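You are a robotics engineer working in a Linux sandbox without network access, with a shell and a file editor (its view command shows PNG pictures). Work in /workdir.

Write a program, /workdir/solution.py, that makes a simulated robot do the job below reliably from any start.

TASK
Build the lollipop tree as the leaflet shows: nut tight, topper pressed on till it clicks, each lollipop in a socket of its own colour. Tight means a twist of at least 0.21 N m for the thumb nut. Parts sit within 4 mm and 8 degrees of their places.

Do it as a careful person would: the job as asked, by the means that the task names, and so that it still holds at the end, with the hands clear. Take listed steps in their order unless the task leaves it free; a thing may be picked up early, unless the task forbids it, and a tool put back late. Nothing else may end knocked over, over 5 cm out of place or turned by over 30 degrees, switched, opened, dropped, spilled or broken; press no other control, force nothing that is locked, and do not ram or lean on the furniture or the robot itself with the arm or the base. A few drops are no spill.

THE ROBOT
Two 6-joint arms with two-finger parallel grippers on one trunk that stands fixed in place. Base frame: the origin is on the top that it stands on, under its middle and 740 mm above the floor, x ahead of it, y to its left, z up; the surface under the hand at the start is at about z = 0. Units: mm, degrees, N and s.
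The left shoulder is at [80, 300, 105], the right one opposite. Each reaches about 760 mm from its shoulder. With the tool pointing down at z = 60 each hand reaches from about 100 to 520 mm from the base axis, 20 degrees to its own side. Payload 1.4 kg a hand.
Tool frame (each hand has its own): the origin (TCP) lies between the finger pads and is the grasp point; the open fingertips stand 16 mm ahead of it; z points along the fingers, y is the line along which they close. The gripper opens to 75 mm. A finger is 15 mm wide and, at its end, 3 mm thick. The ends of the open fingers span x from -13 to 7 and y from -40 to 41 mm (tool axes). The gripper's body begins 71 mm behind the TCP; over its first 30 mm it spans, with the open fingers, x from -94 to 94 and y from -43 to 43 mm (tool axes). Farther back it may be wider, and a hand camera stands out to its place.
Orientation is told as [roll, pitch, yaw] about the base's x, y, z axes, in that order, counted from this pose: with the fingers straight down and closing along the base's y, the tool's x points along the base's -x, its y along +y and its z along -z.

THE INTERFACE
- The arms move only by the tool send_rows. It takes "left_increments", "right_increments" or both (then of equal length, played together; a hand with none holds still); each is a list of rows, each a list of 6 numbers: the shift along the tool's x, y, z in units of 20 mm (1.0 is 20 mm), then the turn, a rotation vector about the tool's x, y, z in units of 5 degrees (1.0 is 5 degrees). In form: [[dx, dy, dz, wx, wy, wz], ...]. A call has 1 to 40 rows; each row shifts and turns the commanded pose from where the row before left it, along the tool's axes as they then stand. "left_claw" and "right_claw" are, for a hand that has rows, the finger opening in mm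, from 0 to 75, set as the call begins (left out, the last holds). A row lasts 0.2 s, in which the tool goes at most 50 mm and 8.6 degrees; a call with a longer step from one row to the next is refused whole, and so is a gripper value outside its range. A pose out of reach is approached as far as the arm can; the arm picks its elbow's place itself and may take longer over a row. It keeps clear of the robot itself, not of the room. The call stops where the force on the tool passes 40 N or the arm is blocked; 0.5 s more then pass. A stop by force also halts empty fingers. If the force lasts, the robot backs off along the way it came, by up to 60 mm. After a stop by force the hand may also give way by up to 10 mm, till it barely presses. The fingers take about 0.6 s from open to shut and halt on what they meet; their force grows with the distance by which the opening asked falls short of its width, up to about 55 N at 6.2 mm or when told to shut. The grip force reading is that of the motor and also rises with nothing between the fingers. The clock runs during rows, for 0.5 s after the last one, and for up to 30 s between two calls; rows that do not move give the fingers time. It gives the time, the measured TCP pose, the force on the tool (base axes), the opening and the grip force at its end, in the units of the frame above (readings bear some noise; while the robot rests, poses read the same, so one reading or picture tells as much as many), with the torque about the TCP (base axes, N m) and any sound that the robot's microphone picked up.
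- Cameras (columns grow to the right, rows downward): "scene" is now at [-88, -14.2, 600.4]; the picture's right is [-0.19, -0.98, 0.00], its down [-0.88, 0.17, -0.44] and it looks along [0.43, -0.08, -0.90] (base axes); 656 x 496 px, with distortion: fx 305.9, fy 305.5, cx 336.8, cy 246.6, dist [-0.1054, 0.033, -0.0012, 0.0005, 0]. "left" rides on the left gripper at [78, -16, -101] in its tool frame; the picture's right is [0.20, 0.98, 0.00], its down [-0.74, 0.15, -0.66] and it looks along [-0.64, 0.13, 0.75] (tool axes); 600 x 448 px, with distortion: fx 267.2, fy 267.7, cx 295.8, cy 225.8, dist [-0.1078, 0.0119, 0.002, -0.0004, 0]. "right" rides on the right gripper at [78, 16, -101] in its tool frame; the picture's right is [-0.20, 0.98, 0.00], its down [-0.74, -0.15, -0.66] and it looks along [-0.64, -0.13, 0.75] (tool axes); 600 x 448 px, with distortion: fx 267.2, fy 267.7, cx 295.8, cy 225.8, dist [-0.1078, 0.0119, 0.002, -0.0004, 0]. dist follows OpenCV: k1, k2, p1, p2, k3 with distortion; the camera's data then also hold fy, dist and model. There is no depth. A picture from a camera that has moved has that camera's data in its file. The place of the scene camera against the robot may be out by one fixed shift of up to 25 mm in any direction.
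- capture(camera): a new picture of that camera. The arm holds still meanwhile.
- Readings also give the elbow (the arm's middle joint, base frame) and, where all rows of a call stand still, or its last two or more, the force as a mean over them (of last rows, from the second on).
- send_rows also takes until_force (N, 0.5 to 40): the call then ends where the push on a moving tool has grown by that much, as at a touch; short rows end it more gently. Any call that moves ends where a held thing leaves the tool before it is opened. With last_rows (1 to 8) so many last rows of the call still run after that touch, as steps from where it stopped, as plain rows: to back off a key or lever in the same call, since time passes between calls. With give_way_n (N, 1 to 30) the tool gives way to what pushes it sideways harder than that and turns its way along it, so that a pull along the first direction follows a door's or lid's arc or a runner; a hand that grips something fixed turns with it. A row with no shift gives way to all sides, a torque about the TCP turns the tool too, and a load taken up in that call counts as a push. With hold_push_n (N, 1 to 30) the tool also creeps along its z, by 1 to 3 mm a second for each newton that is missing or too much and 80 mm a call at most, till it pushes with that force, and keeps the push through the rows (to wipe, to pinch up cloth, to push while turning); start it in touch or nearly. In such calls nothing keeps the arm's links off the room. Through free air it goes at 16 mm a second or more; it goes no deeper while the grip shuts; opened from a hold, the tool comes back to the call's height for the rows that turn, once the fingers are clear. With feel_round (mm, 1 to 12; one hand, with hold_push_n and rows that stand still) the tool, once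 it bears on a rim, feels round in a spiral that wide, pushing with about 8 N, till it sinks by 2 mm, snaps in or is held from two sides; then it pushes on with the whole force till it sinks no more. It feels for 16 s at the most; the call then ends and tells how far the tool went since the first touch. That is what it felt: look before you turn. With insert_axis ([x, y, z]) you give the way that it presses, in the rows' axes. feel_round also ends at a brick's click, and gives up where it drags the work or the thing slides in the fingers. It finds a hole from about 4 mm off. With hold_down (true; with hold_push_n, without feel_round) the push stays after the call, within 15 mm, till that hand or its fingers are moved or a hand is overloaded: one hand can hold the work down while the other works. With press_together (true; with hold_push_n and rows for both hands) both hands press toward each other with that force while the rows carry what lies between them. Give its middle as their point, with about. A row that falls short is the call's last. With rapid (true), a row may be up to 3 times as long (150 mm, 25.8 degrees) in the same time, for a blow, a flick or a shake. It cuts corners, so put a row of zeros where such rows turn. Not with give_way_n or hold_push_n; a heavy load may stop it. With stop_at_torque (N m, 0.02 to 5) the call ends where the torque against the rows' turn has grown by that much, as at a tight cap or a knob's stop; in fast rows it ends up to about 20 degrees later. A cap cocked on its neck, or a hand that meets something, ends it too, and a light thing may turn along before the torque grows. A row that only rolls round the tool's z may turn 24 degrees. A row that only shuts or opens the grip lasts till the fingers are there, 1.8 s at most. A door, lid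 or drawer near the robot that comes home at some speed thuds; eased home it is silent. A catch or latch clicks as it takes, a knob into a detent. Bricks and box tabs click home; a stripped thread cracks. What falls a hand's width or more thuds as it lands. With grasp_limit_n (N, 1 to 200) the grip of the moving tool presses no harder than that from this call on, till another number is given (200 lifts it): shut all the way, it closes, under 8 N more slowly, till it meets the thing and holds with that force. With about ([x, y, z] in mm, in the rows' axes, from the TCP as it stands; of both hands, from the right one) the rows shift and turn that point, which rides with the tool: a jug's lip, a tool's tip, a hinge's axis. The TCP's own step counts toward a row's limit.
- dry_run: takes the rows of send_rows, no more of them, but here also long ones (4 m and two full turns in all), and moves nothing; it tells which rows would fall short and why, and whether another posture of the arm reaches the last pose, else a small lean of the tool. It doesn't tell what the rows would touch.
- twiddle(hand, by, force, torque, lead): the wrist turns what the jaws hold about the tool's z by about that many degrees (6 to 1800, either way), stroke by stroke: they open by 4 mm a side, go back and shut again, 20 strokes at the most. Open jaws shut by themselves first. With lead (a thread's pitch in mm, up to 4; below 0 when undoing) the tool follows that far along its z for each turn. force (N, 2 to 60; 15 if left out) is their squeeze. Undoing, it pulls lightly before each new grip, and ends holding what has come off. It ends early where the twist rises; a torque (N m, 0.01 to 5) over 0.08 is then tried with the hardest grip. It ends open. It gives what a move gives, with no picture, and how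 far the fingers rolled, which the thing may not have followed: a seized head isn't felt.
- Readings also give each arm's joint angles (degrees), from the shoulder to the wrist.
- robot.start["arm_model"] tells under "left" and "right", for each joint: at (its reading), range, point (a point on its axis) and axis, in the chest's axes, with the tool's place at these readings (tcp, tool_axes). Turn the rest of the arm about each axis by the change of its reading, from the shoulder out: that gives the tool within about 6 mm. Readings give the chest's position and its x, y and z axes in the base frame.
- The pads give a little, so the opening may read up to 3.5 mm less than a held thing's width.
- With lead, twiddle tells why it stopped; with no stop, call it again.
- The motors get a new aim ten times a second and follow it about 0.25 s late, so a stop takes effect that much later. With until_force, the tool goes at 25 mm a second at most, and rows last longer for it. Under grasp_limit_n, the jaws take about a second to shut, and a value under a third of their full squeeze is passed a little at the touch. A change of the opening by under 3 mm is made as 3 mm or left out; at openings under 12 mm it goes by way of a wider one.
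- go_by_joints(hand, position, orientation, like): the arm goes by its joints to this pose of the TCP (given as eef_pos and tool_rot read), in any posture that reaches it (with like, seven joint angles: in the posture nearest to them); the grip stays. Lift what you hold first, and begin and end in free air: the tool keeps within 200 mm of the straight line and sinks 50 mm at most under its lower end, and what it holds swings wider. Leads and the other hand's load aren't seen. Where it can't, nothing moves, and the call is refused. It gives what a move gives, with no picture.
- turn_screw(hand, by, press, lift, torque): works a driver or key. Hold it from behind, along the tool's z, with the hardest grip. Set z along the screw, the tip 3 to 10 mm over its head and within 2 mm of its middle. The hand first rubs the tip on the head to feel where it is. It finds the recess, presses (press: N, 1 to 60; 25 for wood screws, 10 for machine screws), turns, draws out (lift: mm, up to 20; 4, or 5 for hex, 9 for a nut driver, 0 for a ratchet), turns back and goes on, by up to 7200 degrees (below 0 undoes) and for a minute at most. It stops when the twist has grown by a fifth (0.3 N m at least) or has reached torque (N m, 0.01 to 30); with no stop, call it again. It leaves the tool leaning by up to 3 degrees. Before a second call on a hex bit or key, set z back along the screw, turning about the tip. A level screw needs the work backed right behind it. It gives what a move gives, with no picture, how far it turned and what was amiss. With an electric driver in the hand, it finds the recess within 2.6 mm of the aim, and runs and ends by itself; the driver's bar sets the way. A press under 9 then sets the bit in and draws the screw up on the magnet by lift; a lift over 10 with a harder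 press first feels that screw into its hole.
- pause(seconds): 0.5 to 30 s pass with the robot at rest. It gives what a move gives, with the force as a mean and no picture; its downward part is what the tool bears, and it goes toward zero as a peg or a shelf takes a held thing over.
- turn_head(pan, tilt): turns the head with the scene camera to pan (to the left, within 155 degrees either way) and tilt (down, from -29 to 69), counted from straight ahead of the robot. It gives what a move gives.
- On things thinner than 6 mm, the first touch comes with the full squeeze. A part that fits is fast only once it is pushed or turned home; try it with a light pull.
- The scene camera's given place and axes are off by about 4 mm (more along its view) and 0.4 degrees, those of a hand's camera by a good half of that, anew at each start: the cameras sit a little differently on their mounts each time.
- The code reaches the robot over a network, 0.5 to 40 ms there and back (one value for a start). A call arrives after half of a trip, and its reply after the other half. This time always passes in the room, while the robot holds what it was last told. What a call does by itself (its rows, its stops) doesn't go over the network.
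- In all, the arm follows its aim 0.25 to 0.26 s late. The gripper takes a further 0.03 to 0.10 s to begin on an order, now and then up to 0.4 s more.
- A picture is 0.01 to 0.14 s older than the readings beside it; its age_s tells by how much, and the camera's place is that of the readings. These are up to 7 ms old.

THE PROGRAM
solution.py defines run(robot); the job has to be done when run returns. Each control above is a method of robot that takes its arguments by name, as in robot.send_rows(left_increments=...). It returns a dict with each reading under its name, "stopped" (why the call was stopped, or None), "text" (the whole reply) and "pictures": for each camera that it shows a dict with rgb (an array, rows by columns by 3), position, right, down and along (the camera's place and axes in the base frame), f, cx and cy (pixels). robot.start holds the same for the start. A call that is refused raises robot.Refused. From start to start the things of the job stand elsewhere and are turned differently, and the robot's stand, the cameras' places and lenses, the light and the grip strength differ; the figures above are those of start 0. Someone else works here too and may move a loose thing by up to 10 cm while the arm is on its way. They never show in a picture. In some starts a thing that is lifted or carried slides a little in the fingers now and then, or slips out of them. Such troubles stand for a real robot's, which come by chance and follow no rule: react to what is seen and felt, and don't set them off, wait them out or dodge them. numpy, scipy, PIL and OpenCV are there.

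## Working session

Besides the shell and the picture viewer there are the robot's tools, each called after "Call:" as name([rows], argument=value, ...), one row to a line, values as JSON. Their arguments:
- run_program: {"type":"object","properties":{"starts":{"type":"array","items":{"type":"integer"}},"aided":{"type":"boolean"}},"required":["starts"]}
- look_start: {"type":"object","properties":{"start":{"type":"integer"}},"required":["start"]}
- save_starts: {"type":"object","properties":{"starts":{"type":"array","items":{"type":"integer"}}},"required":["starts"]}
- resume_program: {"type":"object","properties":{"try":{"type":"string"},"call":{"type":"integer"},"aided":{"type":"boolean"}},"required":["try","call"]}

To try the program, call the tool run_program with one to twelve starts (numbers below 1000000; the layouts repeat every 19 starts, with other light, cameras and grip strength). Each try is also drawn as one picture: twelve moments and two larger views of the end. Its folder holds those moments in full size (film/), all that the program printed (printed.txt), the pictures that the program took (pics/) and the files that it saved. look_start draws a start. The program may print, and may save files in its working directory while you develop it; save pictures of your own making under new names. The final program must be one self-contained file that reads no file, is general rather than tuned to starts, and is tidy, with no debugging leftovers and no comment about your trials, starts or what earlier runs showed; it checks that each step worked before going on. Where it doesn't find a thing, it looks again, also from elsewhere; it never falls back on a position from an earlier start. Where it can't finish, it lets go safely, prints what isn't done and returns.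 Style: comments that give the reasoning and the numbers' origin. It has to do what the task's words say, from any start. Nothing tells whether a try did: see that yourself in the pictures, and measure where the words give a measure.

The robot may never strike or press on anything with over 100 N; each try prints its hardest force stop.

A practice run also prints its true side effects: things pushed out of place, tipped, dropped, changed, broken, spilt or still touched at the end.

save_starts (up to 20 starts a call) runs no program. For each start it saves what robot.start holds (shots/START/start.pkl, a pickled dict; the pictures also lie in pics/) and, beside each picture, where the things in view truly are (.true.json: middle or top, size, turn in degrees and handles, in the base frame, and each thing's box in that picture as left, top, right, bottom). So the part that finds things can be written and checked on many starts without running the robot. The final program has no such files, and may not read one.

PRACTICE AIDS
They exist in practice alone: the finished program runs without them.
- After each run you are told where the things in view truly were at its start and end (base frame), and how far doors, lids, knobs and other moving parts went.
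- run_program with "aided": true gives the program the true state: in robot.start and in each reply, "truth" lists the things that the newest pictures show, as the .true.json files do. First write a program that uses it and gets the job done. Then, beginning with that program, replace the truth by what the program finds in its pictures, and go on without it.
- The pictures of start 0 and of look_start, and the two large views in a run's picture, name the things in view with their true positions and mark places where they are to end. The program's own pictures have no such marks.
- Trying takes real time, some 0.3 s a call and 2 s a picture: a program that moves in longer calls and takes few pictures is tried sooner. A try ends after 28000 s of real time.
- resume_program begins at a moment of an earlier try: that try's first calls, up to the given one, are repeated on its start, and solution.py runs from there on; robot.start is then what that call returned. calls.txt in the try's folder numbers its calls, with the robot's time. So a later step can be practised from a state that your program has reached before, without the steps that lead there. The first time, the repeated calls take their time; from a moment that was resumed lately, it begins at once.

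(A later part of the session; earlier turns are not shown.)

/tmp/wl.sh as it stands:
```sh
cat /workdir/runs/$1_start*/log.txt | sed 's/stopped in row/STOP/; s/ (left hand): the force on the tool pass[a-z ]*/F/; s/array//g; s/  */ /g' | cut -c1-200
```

```bash
cd /workdir; cat src/20_shapes.py | sed -n 1,152p; grep -n "FINGERTIP\|def hand_balls" -A0 src/*.py
```

```text
# ----------------------------------------------------------------------------------------------
# Shapes, for keeping clear of things and for knowing them in pictures
# ----------------------------------------------------------------------------------------------

class Solid:
    """A box with rounded upright edges (radius) and a rounded skin (skin), given by its middle.

    That one form covers blocks, rods and balls, and with a radius that grows by flare toward its
    top, cones. corners are points whose hull is the shape.
    """

    def __init__(self, pose, half, radius, skin, colour, corners=None, flare=0.0):
        self.pose, self.half, self.radius, self.skin = pose, np.array(half, float), radius, skin
        self.colour, self.corners, self.flare = colour, corners, flare
        self.extent = self.half + skin + (radius + abs(flare)) * (X + Y)

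    def distance(self, points):
        """From points in the thing's frame; below zero inside."""
        local = (points - self.pose[:3, 3]) @ self.pose[:3, :3]
        x, y, z = np.moveaxis(np.abs(local) - self.half, -1, 0)
        out = np.hypot(np.maximum(x, 0), np.maximum(y, 0)) + np.minimum(np.maximum(x, y), 0) - self.radius
        if self.flare:
            out = out - self.flare * np.clip(local[..., 2] / self.half[2], -1, 1)
        return np.hypot(np.maximum(out, 0), np.maximum(z, 0)) + np.minimum(np.maximum(out, z), 0) - self.skin


def ring(radius, z, n=48):
    return heading(np.arange(n) * 360 / n) * radius + Z * z


def ball(middle, radius, colour=None):
    return Solid(shift(middle), (0, 0, 0), 0, radius, colour)


def rod(a, b, radius, colour=None, radius_b=None):
    """A cylinder from a to b, or with radius_b a cone."""
    a, b = np.array(a, float), np.array(b, float)
    radius_b, half = radius_b or radius, norm(b - a) / 2
    pose = frame((a + b) / 2, b - a, square_to(unit(b - a))[0])
    corners = carry(pose, np.r_[ring(radius, -half), ring(radius_b, half)])
    return Solid(pose, (0, 0, half), (radius + radius_b) / 2, 0, colour, corners, (radius_b - radius) / 2)


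def block(pose, size, colour=None):
    half = np.array(size) / 2
    return Solid(pose, half, 0, 0, colour, carry(pose, half * list(product((-1, 1), repeat=3))))


class Thing:
    """Solids that move together. kind says what it is; pose is None while its place isn't known."""

    def __init__(self, kind, solids, pose=None, colour=None, name=None):
        self.kind, self.solids, self.pose, self.colour, self.name = kind, solids, pose, colour, name or kind

    @property
    def place(self):
        return self.pose[:3, 3]

    @property
    def axis(self):
        return self.pose[:3, 2]

    def at(self, pose):
        return Thing(self.kind, self.solids, pose, self.colour, self.name)

    def distance(self, points):
        local = (points - self.place) @ self.pose[:3, :3]
        return np.min([solid.distance(local) for solid in self.solids], 0)

    def bounds(self):
        poses = self.pose @ np.array([solid.pose for solid in self.solids])
        reach = np.einsum("nij,nj->ni", np.abs(poses[:, :3, :3]), [solid.extent for solid in self.solids])
        return (poses[:, :3, 3] - reach).min(0), (poses[:, :3, 3] + reach).max(0)


class Obstacles:
    """Things to keep clear of."""

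    FAR = 25.0  # gaps wider than this aren't told apart

    def __init__(self, things):
        self.things = [(thing, *thing.bounds()) for thing in things]

    def gap(self, middles, radii):
        """The least gap to any thing, for each of n sets of balls (n x m x 3)."""
        least = np.full(len(middles), self.FAR)
        if not len(middles):
            return least
        reach = np.broadcast_to(radii, middles.shape[:2])
        low = (middles - reach[..., None]).min(0) - self.FAR
        high = (middles + reach[..., None]).max(0) + self.FAR
        for thing, a, b in self.things:
            columns = np.flatnonzero(((low < b) & (high > a)).all(1))
            if len(columns):
                p, r = middles[:, columns], reach[:, columns]
                near = np.nonzero(np.maximum(a - p, p - b).max(-1) < r + self.FAR)
                np.minimum.at(least, near[0], thing.distance(p[near]) - r[near])
        return least

    def hide(self, eyes, point):
        """For each eye, whether something stands between it and the point."""
        way = np.r_[np.arange(0.01, 0.4, 0.015), np.arange(0.4, 0.95, 0.04)]
        return self.gap(point + (eyes - point)[:, None] * way[:, None], 0.0) < 2


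# The hand in its tool frame, traced from pictures of it. A finger is a wedge: at each z it reaches
# from the x given here to x = 6.5, with this thickness.
FINGER = ((15.5, -5, 2.5), (8, -9.5, 4.5), (0, -15, 6), (-9, -21, 8), (-20, -31, 11), (-33, -42, 16),
          (-48, -66, 21), (-62, -94, 24))
FINGERTIP = 15.5 * Z


def hand_balls(opening, side):
    """Balls (x, y, z, radius) that cover the hand, the camera first."""
    balls = [(76, -16 * side, -100, 17)] + [(x, -0.15 * x * side, -110, 10) for x in (0, 25, 50)]  # camera, bracket
    for z, x, thick in FINGER:
        r = thick / 2
        row = np.linspace(x + r, 6.5 - r, 2 + int((6.5 - x) / max(7, 1.4 * thick)))
        balls += [(x, s * (opening / 2 + r), min(z, 15.5 - r), r) for x in row for s in (-1, 1)]
    balls += [(x, y, -82, 14) for x in np.linspace(-82, -6, 6) for y in (-29, 29)]  # the body's sides
    balls += [(x, 0, -82, 14) for x in (-57, -32, -6)]
    balls += [(-87, y, z, 10) for y in np.linspace(-34, 34, 6) for z in (-68, -83)]  # its back
    balls += [(-44, 0, z, 31) for z in (-112, -140, -170)]  # motors
    return np.array(balls, float)


# Balls on the links, by the joint frame that they ride in: upper arm and elbow, forearm, wrist and its motor.
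LINK_BALLS = ((1, [(0, 0, 150, 48), (0, 0, 205, 50), (0, 0, 264, 56)]),
              (2, [(-60, 0, z, 42) for z in (25, 80, 135, 190, 245)]),
              (3, [(0, 0, 30, 42), (0, 0, 74, 42), (-60, 0, 74, 41)]))


def arm_balls(q, side, hand):
    """Middles (n x m x 3) and radii of the balls on the links and of these balls on the tool."""
    frames = chain(q, side)
    groups = [(frames[k], np.array(balls, float)) for k, balls in LINK_BALLS] + [(frames[6], hand)]
    return (np.concatenate([carry(F, balls[:, :3]) for F, balls in groups], -2),
            np.concatenate([balls[:, 3] for _, balls in groups]))


def trunk(feet, pad):
    """The mast with the head, and each arm's plate and first joint.

    The controller keeps the hands about 12 mm off their hulls; pad allows for that.
    """
    mast = [rod(0 * Z, 50 * Z, 53 + pad / 2), rod(50 * Z, 90 * Z, 38 + pad / 2), rod(50 * Z, 560 * Z, 22 + pad),
            ball((-40, 0, 590), 100)]
    pedestal = [block(np.eye(4), np.array([74, length, 2 * height]) + 2 * pad) for length, height in ((202, 10), (140, 35))]
    pedestal.append(rod(0 * Z, 140 * Z, 58 + pad))
    return [Thing("trunk", mast, np.eye(4))] + [Thing("trunk", pedestal, shift(foot)) for foot in feet]
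src/20_shapes.py:112:FINGERTIP = 15.5 * Z
--
src/20_shapes.py:115:def hand_balls(opening, side):
--
src/75_planning.py:77:    lever = FINGERTIP - PRIED
--
src/75_planning.py:79:    poses = TURNS[:, None] @ TOOL_DOWN @ turn(1, -np.linspace(first, 28, 9)) @ shift(-FINGERTIP)
--
src/80_handling.py:240:        tips = carry(inverse(rack.pose) @ ways[:, 0], [FINGERTIP])[:, 0]
--
src/80_handling.py:265:            stopped = arm.press(forward(arm.joints(pose), arm.side), -12 * Z, FINGERTIP)
--
src/80_handling.py:267:            log("bear", stopped and stopped[:20], (carry(arm.pose, [FINGERTIP]) - carry(pose, [FINGERTIP]))[0], angle(arm.pose[:3, 2], way[0][:3, 2]), arm.force, arm.opening, tru(arm.robot, thing.name, thing.place))
```

```bash
cd /workdir; bash /tmp/wl.sh 051; for r in 044 045 046 047 048 049; do echo == $r; bash /tmp/wl.sh $r | tail -22 | cut -c1-170; done
```

```text
60 gaps [20.6 25. 15.3 25. 14.1] [-0.2 -0.1 -1. ] [ 0.4 0.4 -0.8] [-0.7 -0.7 0.2]
63 seen 0.72 [ 0.9 1.7 -0.7]
66 watch 9 0.96
71 down None [ 1.3 2.1 -0.1] 0.5 [-0.9 -0.3 12. ] [0.7 0.2 0.3] 45.0 0.0 (([347., 326., 51.]), 110.0, 0)
74 shut None [ 5. 8.4 -0.2] 2.7 [-1.2 -0.8 14. ] [ 5.4 -6.8 -1.1] 19.8 55.3 (([349., 330., 52.]), 101.0, 1)
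77 lever STOP 1F[ 1.8 10.9 2.4] 3.2 [0.4 1.8 3.1] [ 0.9 3.3 -1.4] 19.8 55.5 (([348., 333., 53.]), 106.0, 2)
80 lever STOP 6F[ 2.2 15.5 3.7] 9.6 [0.1 5.2 5.1] [-7.4 -1.5 1.6] 19.5 54.7 (([345., 331., 56.]), 121.0, 5)
83 lever STOP 4F[-9.2 8.8 4.3] 11.1 [-0.3 -1.7 -4.7] [1.9 3.2 2. ] 19.2 55.2 (([333., 323., 58.]), 122.0, 5)
86 lever STOP 5F[-11.7 11.1 4.3] 15.6 [-0.5 -2.9 -3.6] [ 4.3 2.2 -2.6] 18.9 55.4 (([327., 323., 61.]), 123.0, 3)
89 lever STOP 5F[-8.6 12. 3.1] 21.4 [ 0.1 0.3 -2.1] [ 1.6 0.2 -1.2] 18.6 54.6 (([327., 320., 61.]), 122.0, 4)
92 lever STOP 4F[-7.2 8.6 3.4] 22.9 [ 0.1 -3.7 -8.9] [8.2 1.8 1. ] 18.6 54.4 (([328., 317., 62.]), 121.0, 7)
95 lever STOP 6F[-3.2 3.4 3.1] 28.3 [-0.3 0.1 -0.6] [ 1.3 0.5 -1.9] 18.6 54.3 (([329., 310., 62.]), 120.0, 13)
98 lever STOP 6F[ 3.2 -1.5 4.4] 32.0 [ 0.2 0.7 -1.5] [-0.6 3.3 0.8] 18.6 54.1 (([333., 304., 63.]), 119.0, 18)
101 lever None [-7.7 -5.2 1.5] 33.7 [-2.4 5.2 21. ] [-18.5 -0.5 -0.6] 18.9 54.7 (([324., 301., 60.]), 121.0, 21)
104 lever STOP 1F[-8. -7.2 4.1] 33.1 [ 0.9 -0.3 0. ] [ 0.5 6.6 -1.1] 18.9 54.8 (([323., 300., 63.]), 121.0, 22)
107 lever None [-6.7 -9.3 0.8] 40.4 [-4.2 0.9 20.2] [-10.9 -0.4 -1.1] 18.9 54.7 (([323., 294., 61.]), 120.0, 29)
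110 lift None [ 1.6 -8.1 7.1] 43.0 [-3.5 0.3 8.1] [-6.1 -1.5 -0.9] 18.9 54.5 (([329., 294., 65.]), 119.0, 31)
113 lift None [ 1. -1.7 10.6] 44.2 [-0.1 1. -1.1] [-0.2 1.3 -0.5] 18.9 55.1 (([329., 299., 68.]), 120.0, 32)
116 lift None [-7.3 1.3 16.5] 43.1 [ 0.5 0.3 -4.6] [ 1.3 -0.4 2.6] 18.9 55.3 (([321., 302., 73.]), 120.0, 30)
== 044
60 rack [310.4 299.5 0.2] 5.49
60 hold [35.3 26.7] [-20.3 -7.6] 0.48 7.56 [-0. 0.8 -0.6]
66 twister [-99. 11.1 -99. 24.7 -99. 11.1 -99. 25. -99. 12. ]
73 twist None [347.7 327.3 5.5] [ 1.2 -0.4 2.6] [-1.2 7.5 2.5] 24.6 [-0.8 1.3 6.9] [294.1 274.9 43.1] (([352., 327., 52.]), 112.0, 0)
75 twist None [346.5 327.2 10.5] [0.9 2.8 3.1] [-1.6 3.2 -1. ] 25.2 [-1.1 2.6 9. ] [297. 273.9 41.6] (([350., 328., 52.]), 105.0, 2)
77 twist None [346.5 327.3 19.8] [ 1.7 -0.7 -8.2] [-6.2 6.9 -1.5] 25.8 [-0.8 -2.4 8.4] [298.2 273.7 41.5] (([351., 331., 52.]), 108.0, 0)
79 twist STOP 24 (left hand): the held thing left the tool; the comma [348. 326.5 29. ] [ 2.4 -0.3 0.7] [0.3 0.5 0.5] 0.0 [ 1.7 0.9 -0.7] [302.2 277.7 50.1] (([343., 341.
94 rack [299.7 312.1 -0. ] 9.12 [(([338.1, 347.5, 81.4]), ([ 8.9, 0.8, -0. ]))]
== 045
60 rack [310.4 299.5 0.2] 5.49
== 046
60 rack [310.4 299.5 0.2] 5.49
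60 hold [35.3 26.7] [-18.9 -12.3] 0.46 7.29 [ 0.4 0.6 -0.6]
65 twister [-99. 11.1 -99. 25. -99. 25. -99. 25. -99. 25. ] [13.3 -0.3 0. ]
74 twist None [-0.2 -0.3 -0.1] [-0.3 0. 1.3] [ 0.4 0.1 -1.7] 24.6 [0. 0. 6.9] [290.8 275.5 38.5] (([348., 326., 51.]), 110.0, 0)
76 twist None [6.1 2.9 3. ] [3.4 4.2 0.8] [-4.2 5.6 -2. ] 24.9 [ 0.6 -0.4 8.2] [289.1 276.4 38.8] (([356., 332., 51.]), 123.0, 2)
78 twist STOP 28F[10.4 4.7 3.9] [-0.7 0.3 0.9] [ 0.8 -2.8 0.3] 24.6 [-0.4 -0.7 0. ] [293.5 278.1 47.2] (([357., 334., 52.]), 138.0, 1)
93 rack [319.6 301.5 -0.2] 4.51 [(([352.2, 336.7, 83.6]), ([15. , -7.3, -0. ]))]
== 047
60 rack [310.4 299.5 0.2] 5.49
60 hold [35.3 26.7] [-18.9 -12.3] 0.46 7.29 [ 0.4 0.6 -0.6]
66 twister [-99. 11.1 -99. 25. -99. 25. -99. 25. -99. 25. ] [13.3 -0.3 0. ]
76 twist [3.1 0.5 1.6] [1.1 2. 0.3] [-0.2 2.3 -1.3] 24.9 [ 1.3 -1.5 6.8] [281.3 281.1 38.8] (([351., 328., 52.]), 119.0, 1)
78 twist [25.3 -2.6 3.2] [ 1.1 0.4 -0.3] [ 1.7 -1.9 -3. ] 25.2 [1.8 1. 5.6] [275. 286.1 38.5] (([372., 324., 51.]), 100.0, 3)
80 twist [24. -4.1 3.2] [ 2.3 -1.3 7. ] [0.9 4.2 0. ] 25.2 [1.6 2.5 5.4] [272.6 287.9 38.2] (([371., 321., 51.]), 96.0, 3)
82 twist [27.3 -1.3 4.3] [ 1.2 -1.7 -0.3] [-1.6 -2.3 -0.7] 25.2 [ 0.3 -0.7 7.3] [275. 286.3 38.6] (([374., 325., 51.]), 65.0, 3)
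84 twist [37.6 7.3 6.6] [2.7 3.2 0.1] [-2.2 -5. 1.8] 24.9 [-12.4 -12.5 19.8] [270.3 283.7 39.9] (([372., 333., 54.]), 40.0, 30)
85 stop
87 twist [ 9.6 8.1 -7.4] [-2.8 -0.5 0.2] [ 3. -2.8 0. ] 24.3 [-0.2 -0.6 0.3] [276.5 271.8 20.1] (([350., 315., 39.]), 118.0, 49)
89 twist [16.5 2.6 -3.5] [ 1.2 0.2 -1.9] [-0.1 1. -0.5] 24.3 [-1.6 -0.9 7.6] [273. 269.7 14.5] (([356., 306., 43.]), 126.0, 56)
91 twist [17.9 2.7 -4.4] [ 0. 2.6 -0.7] [-2.5 -1.9 -0.6] 24.3 [ 0.7 -0.4 5.2] [272.6 270.1 14.7] (([359., 301., 41.]), 128.0, 58)
93 twist [17.4 3.5 -3.9] [ 1.4 1.1 -2. ] [-3.6 0.5 -0.2] 24.0 [1. 0.5 6.1] [272.5 270.1 14.7] (([359., 300., 40.]), 128.0, 59)
94 stop
96 twist [14.4 4.1 -0.8] [-2.9 0.6 -1. ] [ 0.1 -0.2 -0.1] 0.0 [-0.6 0.2 -1.1] [274.9 273.1 20.1] (([362., 296., 33.]), 147.0, 62)
111 rack [309.2 298.8 0. ] 4.14 []
== 048
60 rack [310.4 299.5 0.2] 5.49
60 hold [35.3 26.7] [-18.9 -12.3] 0.46 7.29 [ 0.4 0.6 -0.6]
67 twister [-99. 11.1 -99. 25. -99. 25. -99. 25. -99. 25. ] [13.3 -0.3 0. ]
71 ball 0.54 [ 0.9 -2.6 -1.3] (([347., 326., 51.]), 116.0, 0)
79 twist None [9.5 1.8 2.2] [ 1.9 -2.5 9.2] [2.6 0.3 0.7] 24.9 [0.9 3. 5.7] [286.1 276.3 38.7] (([358., 334., 51.]), 123.0, 1)
81 twist None [10.1 2.5 3. ] [-1.3 -0.2 -7.1] [-0.1 -2. 1. ] 24.9 [0.1 1.2 6.1] [285.8 276.2 38.8] (([358., 336., 51.]), 123.0, 2)
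86 ball 0.65 [15.5 11. -0.5] (([362., 340., 51.]), 126.0, 1)
91 twist None [13. 4.7 2.2] [-0.8 -1.3 8.4] [ 4.2 -3.8 1.5] 24.9 [1.6 2.1 4.8] [285.4 276.9 38.8] (([361., 337., 51.]), 123.0, 1)
93 twist STOP 29F[13.3 5.3 3.8] [-0.8 1.3 0. ] [ 0.7 0.5 -0.3] 24.6 [ 0.3 0.7 -0.3] [288.9 279.7 46.7] (([358., 339., 52.]), 134.0, 1)
98 ball 0.58 [11.4 9.7 -0.6] (([358., 338., 51.]), 137.0, 0)
106 twist None [17.1 1.1 2.8] [ 4.6 0.3 -4.2] [-2.9 7.5 1.9] 24.6 [0. 0.1 6. ] [281.5 262. 14.4] (([369., 326., 54.]), 152.0, 6)
108 twist None [ 6.3 2.6 -4.7] [ 0.5 0.3 -1.5] [ 2. -1.7 2.8] 23.7 [-0.6 -0.2 6.2] [280.3 262.9 14.4] (([371., 323., 54.]), 169.0, 38)
113 ball 0.63 [ 9.1 -3.3 -0.6] (([356., 323., 51.]), -170.0, 1)
120 twist None [ 8.5 -0.3 -6.4] [ 1.9 0.1 -0.4] [1.1 3.5 0.6] 23.4 [-1.3 -2.7 6.6] [280.3 263. 14.4] (([364., 334., 56.]), -146.0, 16)
122 twist None [ 8.1 1.2 -6.4] [-1.4 -0.7 5. ] [ 3.4 -11.2 0.1] 23.1 [ 0.6 -0.2 4. ] [280.3 263. 14.4] (([362., 337., 58.]), -141.0, 14)
127 ball 0.56 [ 6. 8.5 -1.1] (([353., 337., 51.]), -117.0, 1)
135 twist STOP 11F[10. 1.5 1.6] [-2.3 -1. 1.8] [ 0.4 -9.6 -0.4] 24.6 [-0.3 -0.2 1.4] [282.1 265.7 19.6] (([358., 328., 54.]), -154.0, 3)
150 rack [319.5 311.6 -0. ] 9.04 [(([352.2, 333.6, 84.3]), ([11.9, 14.2, -0. ]))]
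== 049
60 way [13.3 -0.3 0. ] 37.21
60 gaps [np.float64(12.089270253257482), np.float64(12.332473588144637)]
66 watch 11 0.88
71 op 66 None 66.0 0.0 [-0.7 0.6 -1.5] [-1. -0.8 0.3] (([348., 326., 51.]), 108.0, 0)
74 op 58 None 57.9 0.1 [ 2.3 0.7 -2. ] [-1.2 -0.5 -0.9] (([348., 326., 51.]), 108.0, 0)
77 op 50 None 50.4 0.6 [ 5.3 1.8 -1. ] [-2.8 -0.5 -2.6] (([351., 331., 51.]), 113.0, 5)
80 op 44 None 44.4 0.1 [ 7.9 1.6 -2.4] [-1. 0.5 0.7] (([353., 340., 51.]), 106.0, 11)
83 op 38 None 38.4 0.1 [11.3 2. -2.4] [ 0.2 -0.6 0.7] (([356., 343., 49.]), 98.0, 19)
86 op 33 None 33.6 0.0 [13.5 1.7 -1.9] [-0.9 -0.1 0.3] (([358., 347., 48.]), 100.0, 23)
89 op 28 None 28.5 0.1 [15.2 1.2 -2. ] [-0.7 0.2 0.9] (([358., 350., 47.]), 94.0, 27)
92 op 24 None 24.6 0.0 [16.9 1.1 -1.5] [-1.1 -0.5 1.1] (([360., 352., 46.]), 92.0, 31)
95 op 20 STOP 2F40 N (the readings are from after the stop); the commanded pose is now the measured one 22.2 20.6 [22.5 1.2 0.3] [-0.5 0.7 -0.6] (([362., 348., 45.]), 105
98 op 16 None 21.9 52.6 [18.4 4.1 0.1] [-0.5 4.5 4.1] (([356., 350., 44.]), 110.0, 41)
101 open (([356., 348., 41.]), 111.0, 41)
```

```bash
cd /workdir; for r in 036 037 038 039 040 041 042 043; do echo == $r; bash /tmp/wl.sh $r 2>/dev/null| tail -24 | cut -c1-190; done; grep -n "def holding_plan" -A75 dev/old/src_050/80_handling.py
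```

```text
== 036
60 grasp 18.0 [-0.2 -1. -0.2] 0.54 53
60 grasp 18.0 [-0.5 -0.9 -0.2] 0.51 39
60 grasp 18.0 [-0.8 -0.6 -0.2] 0.51 40
60 grasp 18.0 [-0.9 -0.3 -0.2] 0.51 47
60 grasp 18.0 [-1. -0. -0.2] 0.55 72
60 grasp 18.0 [-0.9 0.3 -0.2] 0.51 119
60 grasp 18.0 [-0.8 0.6 -0.2] 0.54 163
60 grasp 18.0 [-0.5 0.8 -0.2] 0.54 173
60 F 6.78 11.5
60 plan [35.3 26.7 83.1] [ 6.1 10.3 25. ] 0.73 [ 0.2 0.7 -0.7] [-0.9 0.3 0.1] [-1. -0. -0.2]
76 None [-0.3 -0.2 6.6] [-0.6 -4.5 -0.4 0.8 -0.2 -0.2]
80 shut None [0. 0. 0.] [0.7 1.9 3.5] [-4.9 0.3 2.9] 24.3 other [ 0.3 -1. 7.2] [313.9 294. 40.4] (([347., 329., 52.]), 110.0, 1)
83 twist STOP 23F[4. 1.5 1.3] [-0.8 -2.3 -7. ] [ 4.1 -2.2 -0.2] 24.0 other [ 0. 0.3 -0.5] [315.2 298.4 49.1] (([347., 331., 54.]), 77.0, 1)
84 STOP 10F40 N (the readings are from after the stop); the commanded pose is now the measured one
87 twist None [-1.4 1.7 3.9] [1.5 0.8 0.9] [-2.4 2.5 1.7] 24.0 other [ 0.9 -0.8 0.9] [320.5 294.6 47. ] (([340., 330., 60.]), 100.0, 2)
90 twist None [-2.6 2.2 10.6] [ 0.2 -0.4 -1.2] [0.3 0.1 0.4] 23.7 other [ 0.5 -0.8 -0.2] [320.3 294.3 46.5] (([339., 331., 67.]), 102.0, 3)
93 twist None [-2. 1.1 20. ] [ 0.6 -0.1 0.5] [0.3 0.1 0. ] 23.7 other [-0.3 -0.6 0.3] [320.2 294.1 46. ] (([340., 330., 76.]), 102.0, 3)
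96 twist None [-2.6 1.2 31. ] [ 0.4 -0.1 0.1] [0.3 0. 0.2] 23.7 other [-0.6 0.3 -0.9] [320.1 294. 45.8] (([339., 330., 87.]), 102.0, 3)
== 037
60 rack [310.4 299.5 0.2] 5.49
60 hold [35.3 26.7] [-20.3 -7.6] 0.48 7.56 [-0. 0.8 -0.6]
66 twister 25.0
76 twist [342.6 332.6 5.9] [ 0.2 1.3 27.8] [1. 6.4 2.1] 25.2 [0.4 2.9 7.5] [295.9 275.5 43.1] (([348., 331., 51.]), 113.0, 2)
78 twist [345.1 332.1 7.4] [ -0.8 -2.9 -20. ] [ 2.4 3. -2.7] 24.9 [ 0.3 -3.8 11.4] [295.7 276.5 45. ] (([345., 324., 52.]), 125.0, 20)
80 twist [343.3 331.3 6.9] [-0.6 -0.9 -0.3] [-2.2 -1.9 -1. ] 25.2 [0.5 1. 7.3] [297.2 276.5 43.3] (([344., 325., 51.]), 101.0, 16)
82 twist [331.1 332.8 9.7] [-0.9 2.5 1.3] [-4.1 1.5 -0.7] 23.7 [ 2.6 -1.7 9.7] [311. 272.8 44.9] (([323., 329., 57.]), 100.0, 44)
84 stopped STOP 6 (left hand): the held thing left the tool; the commanded pose i
95 twist [334.8 326.4 8.5] [0.7 2.8 1.7] [-2. 0.5 -1.5] 24.9 [ 3.2 -0.8 8. ] [309.8 271.6 41.6] (([319., 332., 45.]), 101.0, 41)
97 stopped STOP 6 (left hand): the held thing left the tool; the commanded pose i
105 twist [334.8 322.4 4.5] [-0.6 0.2 -0.6] [ 0.1 -0.5 -0.5] 24.3 [ 3.5 -1.1 7.5] [308.9 271.3 41.5] (([320., 331., 44.]), 100.0, 46)
107 stopped STOP 5 (right hand): the force on the tool passed its limit at 40 N (t
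118 twist [336. 312. -1.] [-0.4 2.1 0.9] [-2.7 1. -1.2] 24.9 [ 0.6 -0.6 7.9] [298.7 274.4 43. ] (([319., 329., 45.]), 97.0, 42)
120 stopped STOP 22 (left hand): the held thing left the tool; the commanded pose 
131 twist [333.3 308.5 -1.3] [-0.1 0.4 0.2] [0.3 0. 0. ] 0.0 [-0.3 0.2 9.1] [296.3 273.8 42.7] (([330., 319., 26.]), 73.0, 66)
139 rack [311.7 301.7 0.1] -12.54
== 038
60 rack [310.4 299.5 0.2] 5.49
60 hold [35.3 26.7] [-20.3 -7.6] 0.48 7.56 [-0. 0.8 -0.6]
67 twister [-99. -99. -99. 23.4 -99. 5.2 -99. 25. -99. 6.7]
77 twist [340.3 329.4 5.3] [-1.5 0.2 0.1] [-0.3 -0.1 -1.8] 24.6 [-0.1 -1.5 8.1] [292.9 274. 43. ] (([347., 324., 51.]), 110.0, 0)
79 twist [341. 328.4 13.7] [ -0.6 0.2 -13.6] [-4.7 -0.4 0. ] 25.2 [0. 1.3 8.8] [297. 273.3 42.4] (([346., 329., 56.]), 109.0, 6)
81 stopped STOP 31F40 N (t
92 twist [346.2 332.9 13.4] [-1.2 0.4 0.5] [-0.1 0. 0.1] 25.2 [-1.3 -0.5 7.7] [296.4 273.6 41.8] (([353., 326., 51.]), 122.0, 6)
94 twist [345.7 332.4 22.9] [-0.7 0.3 -1.2] [-0.3 -0.5 0.3] 25.2 [-2.1 -1.1 7.5] [296.5 273.7 41.8] (([352., 326., 61.]), 123.0, 6)
96 twist [345.1 333.8 33.8] [-1. 0.6 -0.3] [ 0.2 -0.3 0.5] 25.2 [-0.9 -0.7 7.5] [296.8 274. 41.6] (([352., 328., 72.]), 123.0, 6)
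101 rack [302.5 299.1 0.2] -4.85
101 held 0.28 [-0.3 0.2 -0.6] [12. 66.1 5.1] 25.2
== 039
60 [-99. -99. -99. 23.4 -99. 25. -99. 25. -99. 25. ]
== 040
60 gaps [-99. -99. -99. 23.4 -99. 25. -99. 25. -99. 25. ]
63 look 0.57 [310.1 300.2 -0. ] 5.53 0.52 [-13.9 2.7] [ -1.5 1.3 -57. ] (([348., 326., 51.]), 108.0, 0)
70 twist STOP 23F[ 6.5 1.6 -5.1] [ 0.2 1.7 -0.5] [-1.5 1.4 -1.3] 24.0 (([360., 329., 52.]), 150.0, 1)
74 look 0.07 [320.8 305.7 0. ] -0.38 0.06 [19.9 2.7] [ -1.6 1.3 -57. ] (([356., 327., 51.]), 149.0, 1)
81 twist None [-8.8 3.5 -6. ] [-1.3 1. 0.4] [-1.3 -2.1 0.2] 23.4 (([339., 336., 55.]), 146.0, 2)
83 twist None [-13.2 3.2 -5.2] [-0.1 0.7 -0.3] [-0.4 4.5 -2.6] 23.1 (([334., 338., 60.]), 146.0, 6)
85 twist None [-20.3 3.6 -4.5] [-1.4 1.5 2.4] [-2.6 -1.9 -1.1] 22.5 (([326., 341., 65.]), 148.0, 10)
87 twist None [-25.7 2.7 -4.6] [-0.6 -0.3 -0.1] [ 0.8 -2.8 0.7] 21.9 (([320., 342., 67.]), 147.0, 12)
91 look 0.06 [324.7 303.8 0. ] -4.26 0.0 [14.1 5.6] [ -1.6 1.3 -57. ] (([314., 359., 52.]), 137.0, 2)
96 twist None [-6.3 -0.2 -7. ] [-0.8 0.3 0.6] [ 0. 0.1 -0.1] 0.0 (([315., 359., 51.]), 137.0, 1)
98 twist None [-13.5 -0.2 -7.9] [ 0.3 -0.3 -1.1] [-0.1 0. 0.4] 0.0 (([315., 360., 51.]), 138.0, 1)
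100 twist None [-18.9 1.1 -7.9] [-1.3 1. 0.2] [-0.3 -0.4 0.1] 0.0 (([314., 359., 51.]), 133.0, 2)
104 look 0.08 [329.1 303.7 -0. ] -8.48 0.0 [7.5 6. ] [ -1.6 1.3 -57. ] (([314., 359., 51.]), 137.0, 2)
111 twist None [-7.6 0.4 -5.6] [-1. 0.8 -0.6] [0.3 0. 0.1] 0.0 (([314., 359., 51.]), 138.0, 1)
113 twist None [-13.9 0.9 -5.1] [-0.4 0.8 0.2] [0.3 0.2 0.2] 0.0 (([314., 359., 51.]), 146.0, 1)
117 look 0.06 [333.3 304.9 -0. ] -11.27 0.0 [2.1 4.4] [ -1.6 1.3 -57. ] (([314., 359., 51.]), 137.0, 1)
== 041
60 rack [310.4 299.5 0.2] 5.49
60 hold [35.3 26.7] [-20.3 -7.6] 0.48 7.56 [-0. 0.8 -0.6]
67 twister [-99. -99. -99. 23.4 -99. 5.2 -99. 25. -99. 6.7]
70 look 0.53 [308.8 294.6 0. ] 0.01 [ 15. -10.6 0. ] [342.8 328.1 82.6] [ -1. 1.2 -57. ] (([347., 325., 51.]), 111.0, 0)
79 twist None [6.6 0.3 2.3] [-0.7 2.3 -3.4] [-1.7 1.7 -2.1] 24.9 [0.2 0.8 7. ] [294.5 273.9 43.3] (([354., 328., 51.]), 121.0, 1)
81 twist None [13.7 -4.4 2.4] [1.9 1.4 0.3] [-2. 5.1 -0.9] 24.9 [0.3 0.1 6.8] [294.1 273.8 43.2] (([361., 325., 51.]), 121.0, 1)
83 twist None [18.5 -8.1 3.1] [ 1.5 0.7 -3.2] [ 2.1 2.9 -2.5] 24.9 [-0.4 1.6 7.8] [293.9 273.6 43.2] (([366., 324., 51.]), 121.0, 1)
87 look 0.56 [306. 294. -0.] 6.78 [-10.5 -8.8 0. ] [360.8 329.5 80.4] [ 0.5 2.9 -56.9] (([365., 330., 51.]), 133.0, 2)
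96 twist None [-2.5 -0.9 3.6] [ 0.6 -1.8 10.7] [-0.2 1.1 -0.3] 24.9 [ 0.4 -0.3 7.6] [294.2 273.7 43.4] (([365., 332., 52.]), 124.0, 3)
98 twist None [-8.8 -5.3 5.3] [ 0.9 -1.6 6.1] [-1.7 5.3 0.7] 24.9 [ 0.2 -0.1 7. ] [294.5 273.4 43.1] (([358., 332., 51.]), 124.0, 3)
100 twist STOP 29 (left hand): the held thing left the tool; the comma [-12.1 -14.3 2.4] [0.1 0.2 0.7] [0. 0.2 0.1] 0.0 [ 0. 0.3 -0.3] [293.9 278. 52.4] (([346., 337., 51.]), 139.0, 1)
104 look 0.08 [310.3 299.7 -0. ] 15.47 [ 6.1 14.9 -0. ] [342.8 316.5 80.2] [ 1.3 4.4 -56.8] (([346., 337., 51.]), 132.0, 1)
== 042
60 rack [310.4 299.5 0.2] 5.49
60 hold [35.3 26.7] [-20.3 -7.6] 0.48 7.56 [-0. 0.8 -0.6]
64 twister [-99. -99. -99. -99. -99. -99. -99. -99. -99. -99. -99. -19.6 -99. -99. ]
== 043
60 rack [310.4 299.5 0.2] 5.49
60 hold [35.3 26.7] [-20.3 -7.6] 0.48 7.56 [-0. 0.8 -0.6]
67 twister [-99. -99. -99. -99. -99. -99. -99. -99. -99. -99. -99. -99. -99. -99. -99. -99. -99. 12.4 -18.3 -99. -99. 25. -14.9 -99. -99. 25. -19.3 -99. -99. 25. -14.8 -99. ]
76 twist None [347.5 327.3 6.2] [ 0.5 0.8 -0.5] [-0.6 -0.3 -0.2] 24.6 [-0.3 1.3 6.8] [292. 274.2 43.1] (([354., 323., 50.]), 112.0, 15)
78 twist None [349.7 332.3 11.1] [-1.2 1. -4.2] [ 0.2 -0.1 -4.5] 24.6 [ 0.6 -0.3 7.8] [298.6 270.7 43.7] (([352., 332., 58.]), 106.0, 26)
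80 twist STOP 7 (left hand): the held thing left the tool; the comman [347. 330.2 20. ] [-0.1 -1.1 0.2] [ 0.3 -0.1 -0.2] 0.0 [-0.1 -0.3 -0.1] [301. 273.2 49.4] (([362., 322., 49.]), 92.0, 22
95 rack [323.3 299.3 0.1] -9.16 []
231:    def holding_plan(self, thing, rack):
232-        """The arm that holds a rack down while the other works on this lollipop in it; its pose and force."""
233-        half, stick = rack.solids[0].half[:2], carry(inverse(rack.pose), [thing.place])[0, :2]
234-        spots = self.rng.uniform(-1, 1, (60000, 2)) * (half - 18)
235-        points = carry(rack.pose, np.c_[spots, np.full(len(spots), RACK_TOP)])
236-        ahead, roll = self.rng.normal(size=(2, len(spots), 3))
237-        poses = frame(points, ahead * [0.8, 0.8, 0] - Z, roll) @ shift(-FINGERTIP)
238-        # The share of the press that holds the stick's place down, against tipping over any edge.
239-        share = np.minimum((half + spots) / (half + stick), (half - spots) / (half - stick)).min(1)
240-        other_hand = Thing("hand", [rod(0 * Z, 55 * Z, 45), rod(50 * Z, 300 * Z, 112)], shift(thing.place))
241-        holder = max(self.arms, key=lambda arm: norm(arm.foot - thing.place))  # the nearer arm has the harder part
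242-        q = holder.joints(poses)
243-        lead = holder.lead(q, -Z, points)
244-        # An arm whose aim is 90 mm off counts as blocked.
245-        force = np.minimum(12, 78 / norm((forward(q + lead, holder.side) - forward(q, holder.side))[:, :3, 3]))
246-        scores = np.minimum(share * force, 3.5) * np.minimum(norm(spots - stick), 70)
247-        good = np.flatnonzero((spare(q) > 3) & (spare(q + lead * force[:, None]) > 0) & (poses[:, 2, 2] < -0.58))
248-        good = good[np.argsort(-scores[good])][:3000]
249-        good = good[Space(holder, [other_hand, rack], 0).way_gap(shift([8 * Z]) @ poses[good, None]) > 4]
250-        good = good[Space(holder, self.known([rack]), 0).way_gap(shift([0 * Z, 45 * Z]) @ poses[good, None]) > 10]
251-        if not len(good):
252-            raise Trouble("no hand can hold the rack down")
253-        log("hold", stick, spots[good[0]], share[good[0]], force[good[0]], poses[good[0], :3, 2])
254-        return holder, poses[good[0]], force[good[0]]
255-
256-    def work_loose(self, thing, rack):
257-        """Walks a wedged lollipop along the crack that it is in, into the next hole.
258-
259-        The wood grips the stick with about 10 N, and the rack weighs 1.5, so pulling would only lift
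260-        the rack. One hand holds that down, and the other twists the stick to and fro: each twist
261-        lets it creep by about a millimetre.
262-        """
263-        holder, pose, force = self.holding_plan(thing, rack)
264-        arm, held = holder.partner, shift((-7, 0, -6)) @ turn(1, 5)  # deep in the fingers, or it would work out of them
265-        way, swings = to_hole(thing, rack), turn(2, 30 * np.sin(np.linspace(0, 2 * np.pi, 29)))
266-        holder.claw(0)
267-        self.reach(holder, shift(45 * Z) @ pose)
268-        holder.line(shift(10 * Z) @ pose)
269-        holder.settle(shift(3 * Z) @ pose, FINGERTIP)
270-        rest = shift(-2 * Z) @ holder.aim
271-        # The fingers close along the rack's length: that way the stick tips easily, and they keep it upright.
272-        turns = frame(thing.place, thing.axis, rack.pose[:3, 1]) @ turn(2, [0, 180, 10, -10, 170, 190, 20, -20, 160, 200])
273-        ways = turns[:, None] @ swings[::7] @ inverse(held)
274-        gaps = Space(arm, self.known([thing]) + [holder.as_seen()], 45).way_gap(np.concatenate([ways, shift(40 * Z) @ ways], 1))
275-        log("twister", gaps, way)
276-        if gaps.max() < 10:
277-            raise Trouble("no hand has room to twist the wedged lollipop")
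278-        stance = turns[(gaps >= min(gaps.max(), 20)).argmax()]
279-        arm.claw(45)
280-        self.travel(arm, arm.joints(shift(40 * Z) @ stance @ inverse(held)))
281-        home = thing.place.copy()
282-        for share in np.linspace(0.4, 1, 5):  # the ball works out of the fingers, so it is taken anew now and then
283-            holder.press(rest, -force * Z, FINGERTIP)  # a stop by force will have ended the press
284-            fit = Fit(Thing("ball", thing.solids[:1], thing.pose), [snap(arm)], (6, 6, 1, 1, 1, 1), (10, 4, 1.5), self.hands())
285-            log("ball", fit.quality, fit.pose[:3, 3] - home, tru(arm.robot, thing.name, thing.place))
286-            if fit.quality < 0.4:
287-                break
288-            stance[:3, 3] = fit.pose[:3, 3]
289-            grasp = stance @ inverse(held)
290-            arm.way_back = shift(40 * Z) @ grasp, 45
291-            stopped = arm.line(shift(7 * Z) @ grasp) or not arm.settle(grasp) or arm.claw(0)
292-            for _ in range(2):
293-                if not stopped and arm.opening > width_of(thing) - 5:
294-                    stopped = arm.follow(shift(home + share * way - stance[:3, 3] - 2 * Z) @ stance @ swings @ inverse(held))
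295-                    snap(arm)
296-                    log("twist", stopped and stopped[:70], (arm.pose @ held)[:3, 3] - home, arm.force, arm.torque * 10, arm.opening, np.array(arm.reply[holder.name + "_wrist_force"]), np.array(arm.reply[holder.name + "_eef_pos"]), tru(arm.robot, thing.name, thing.place))
297-            thing.pose[:2, 3] = stance[:2, 3] = (arm.pose @ held)[:2, 3]
298-            arm.way_back = shift(40 * Z) @ stance @ inverse(held), 45
299-            arm.back_out()
300-        holder.press(rest, 0 * Z, FINGERTIP)
301-        holder.back_out()
302-        self.things.remove(thing)
303-        views = self.look_at(rack.place + 40 * Z, 2, (220, 300), (45, 85))
304-        rack.pose = refit(rack, views, self.known([rack]), (16, 8, 4, 2)).pose
305-        self.update(views)
306-        log("rack", rack.place, bearing(rack.pose[:3, 0]), [(t.place, to_hole(t, rack)) for t in self.things if racked(t)])
```

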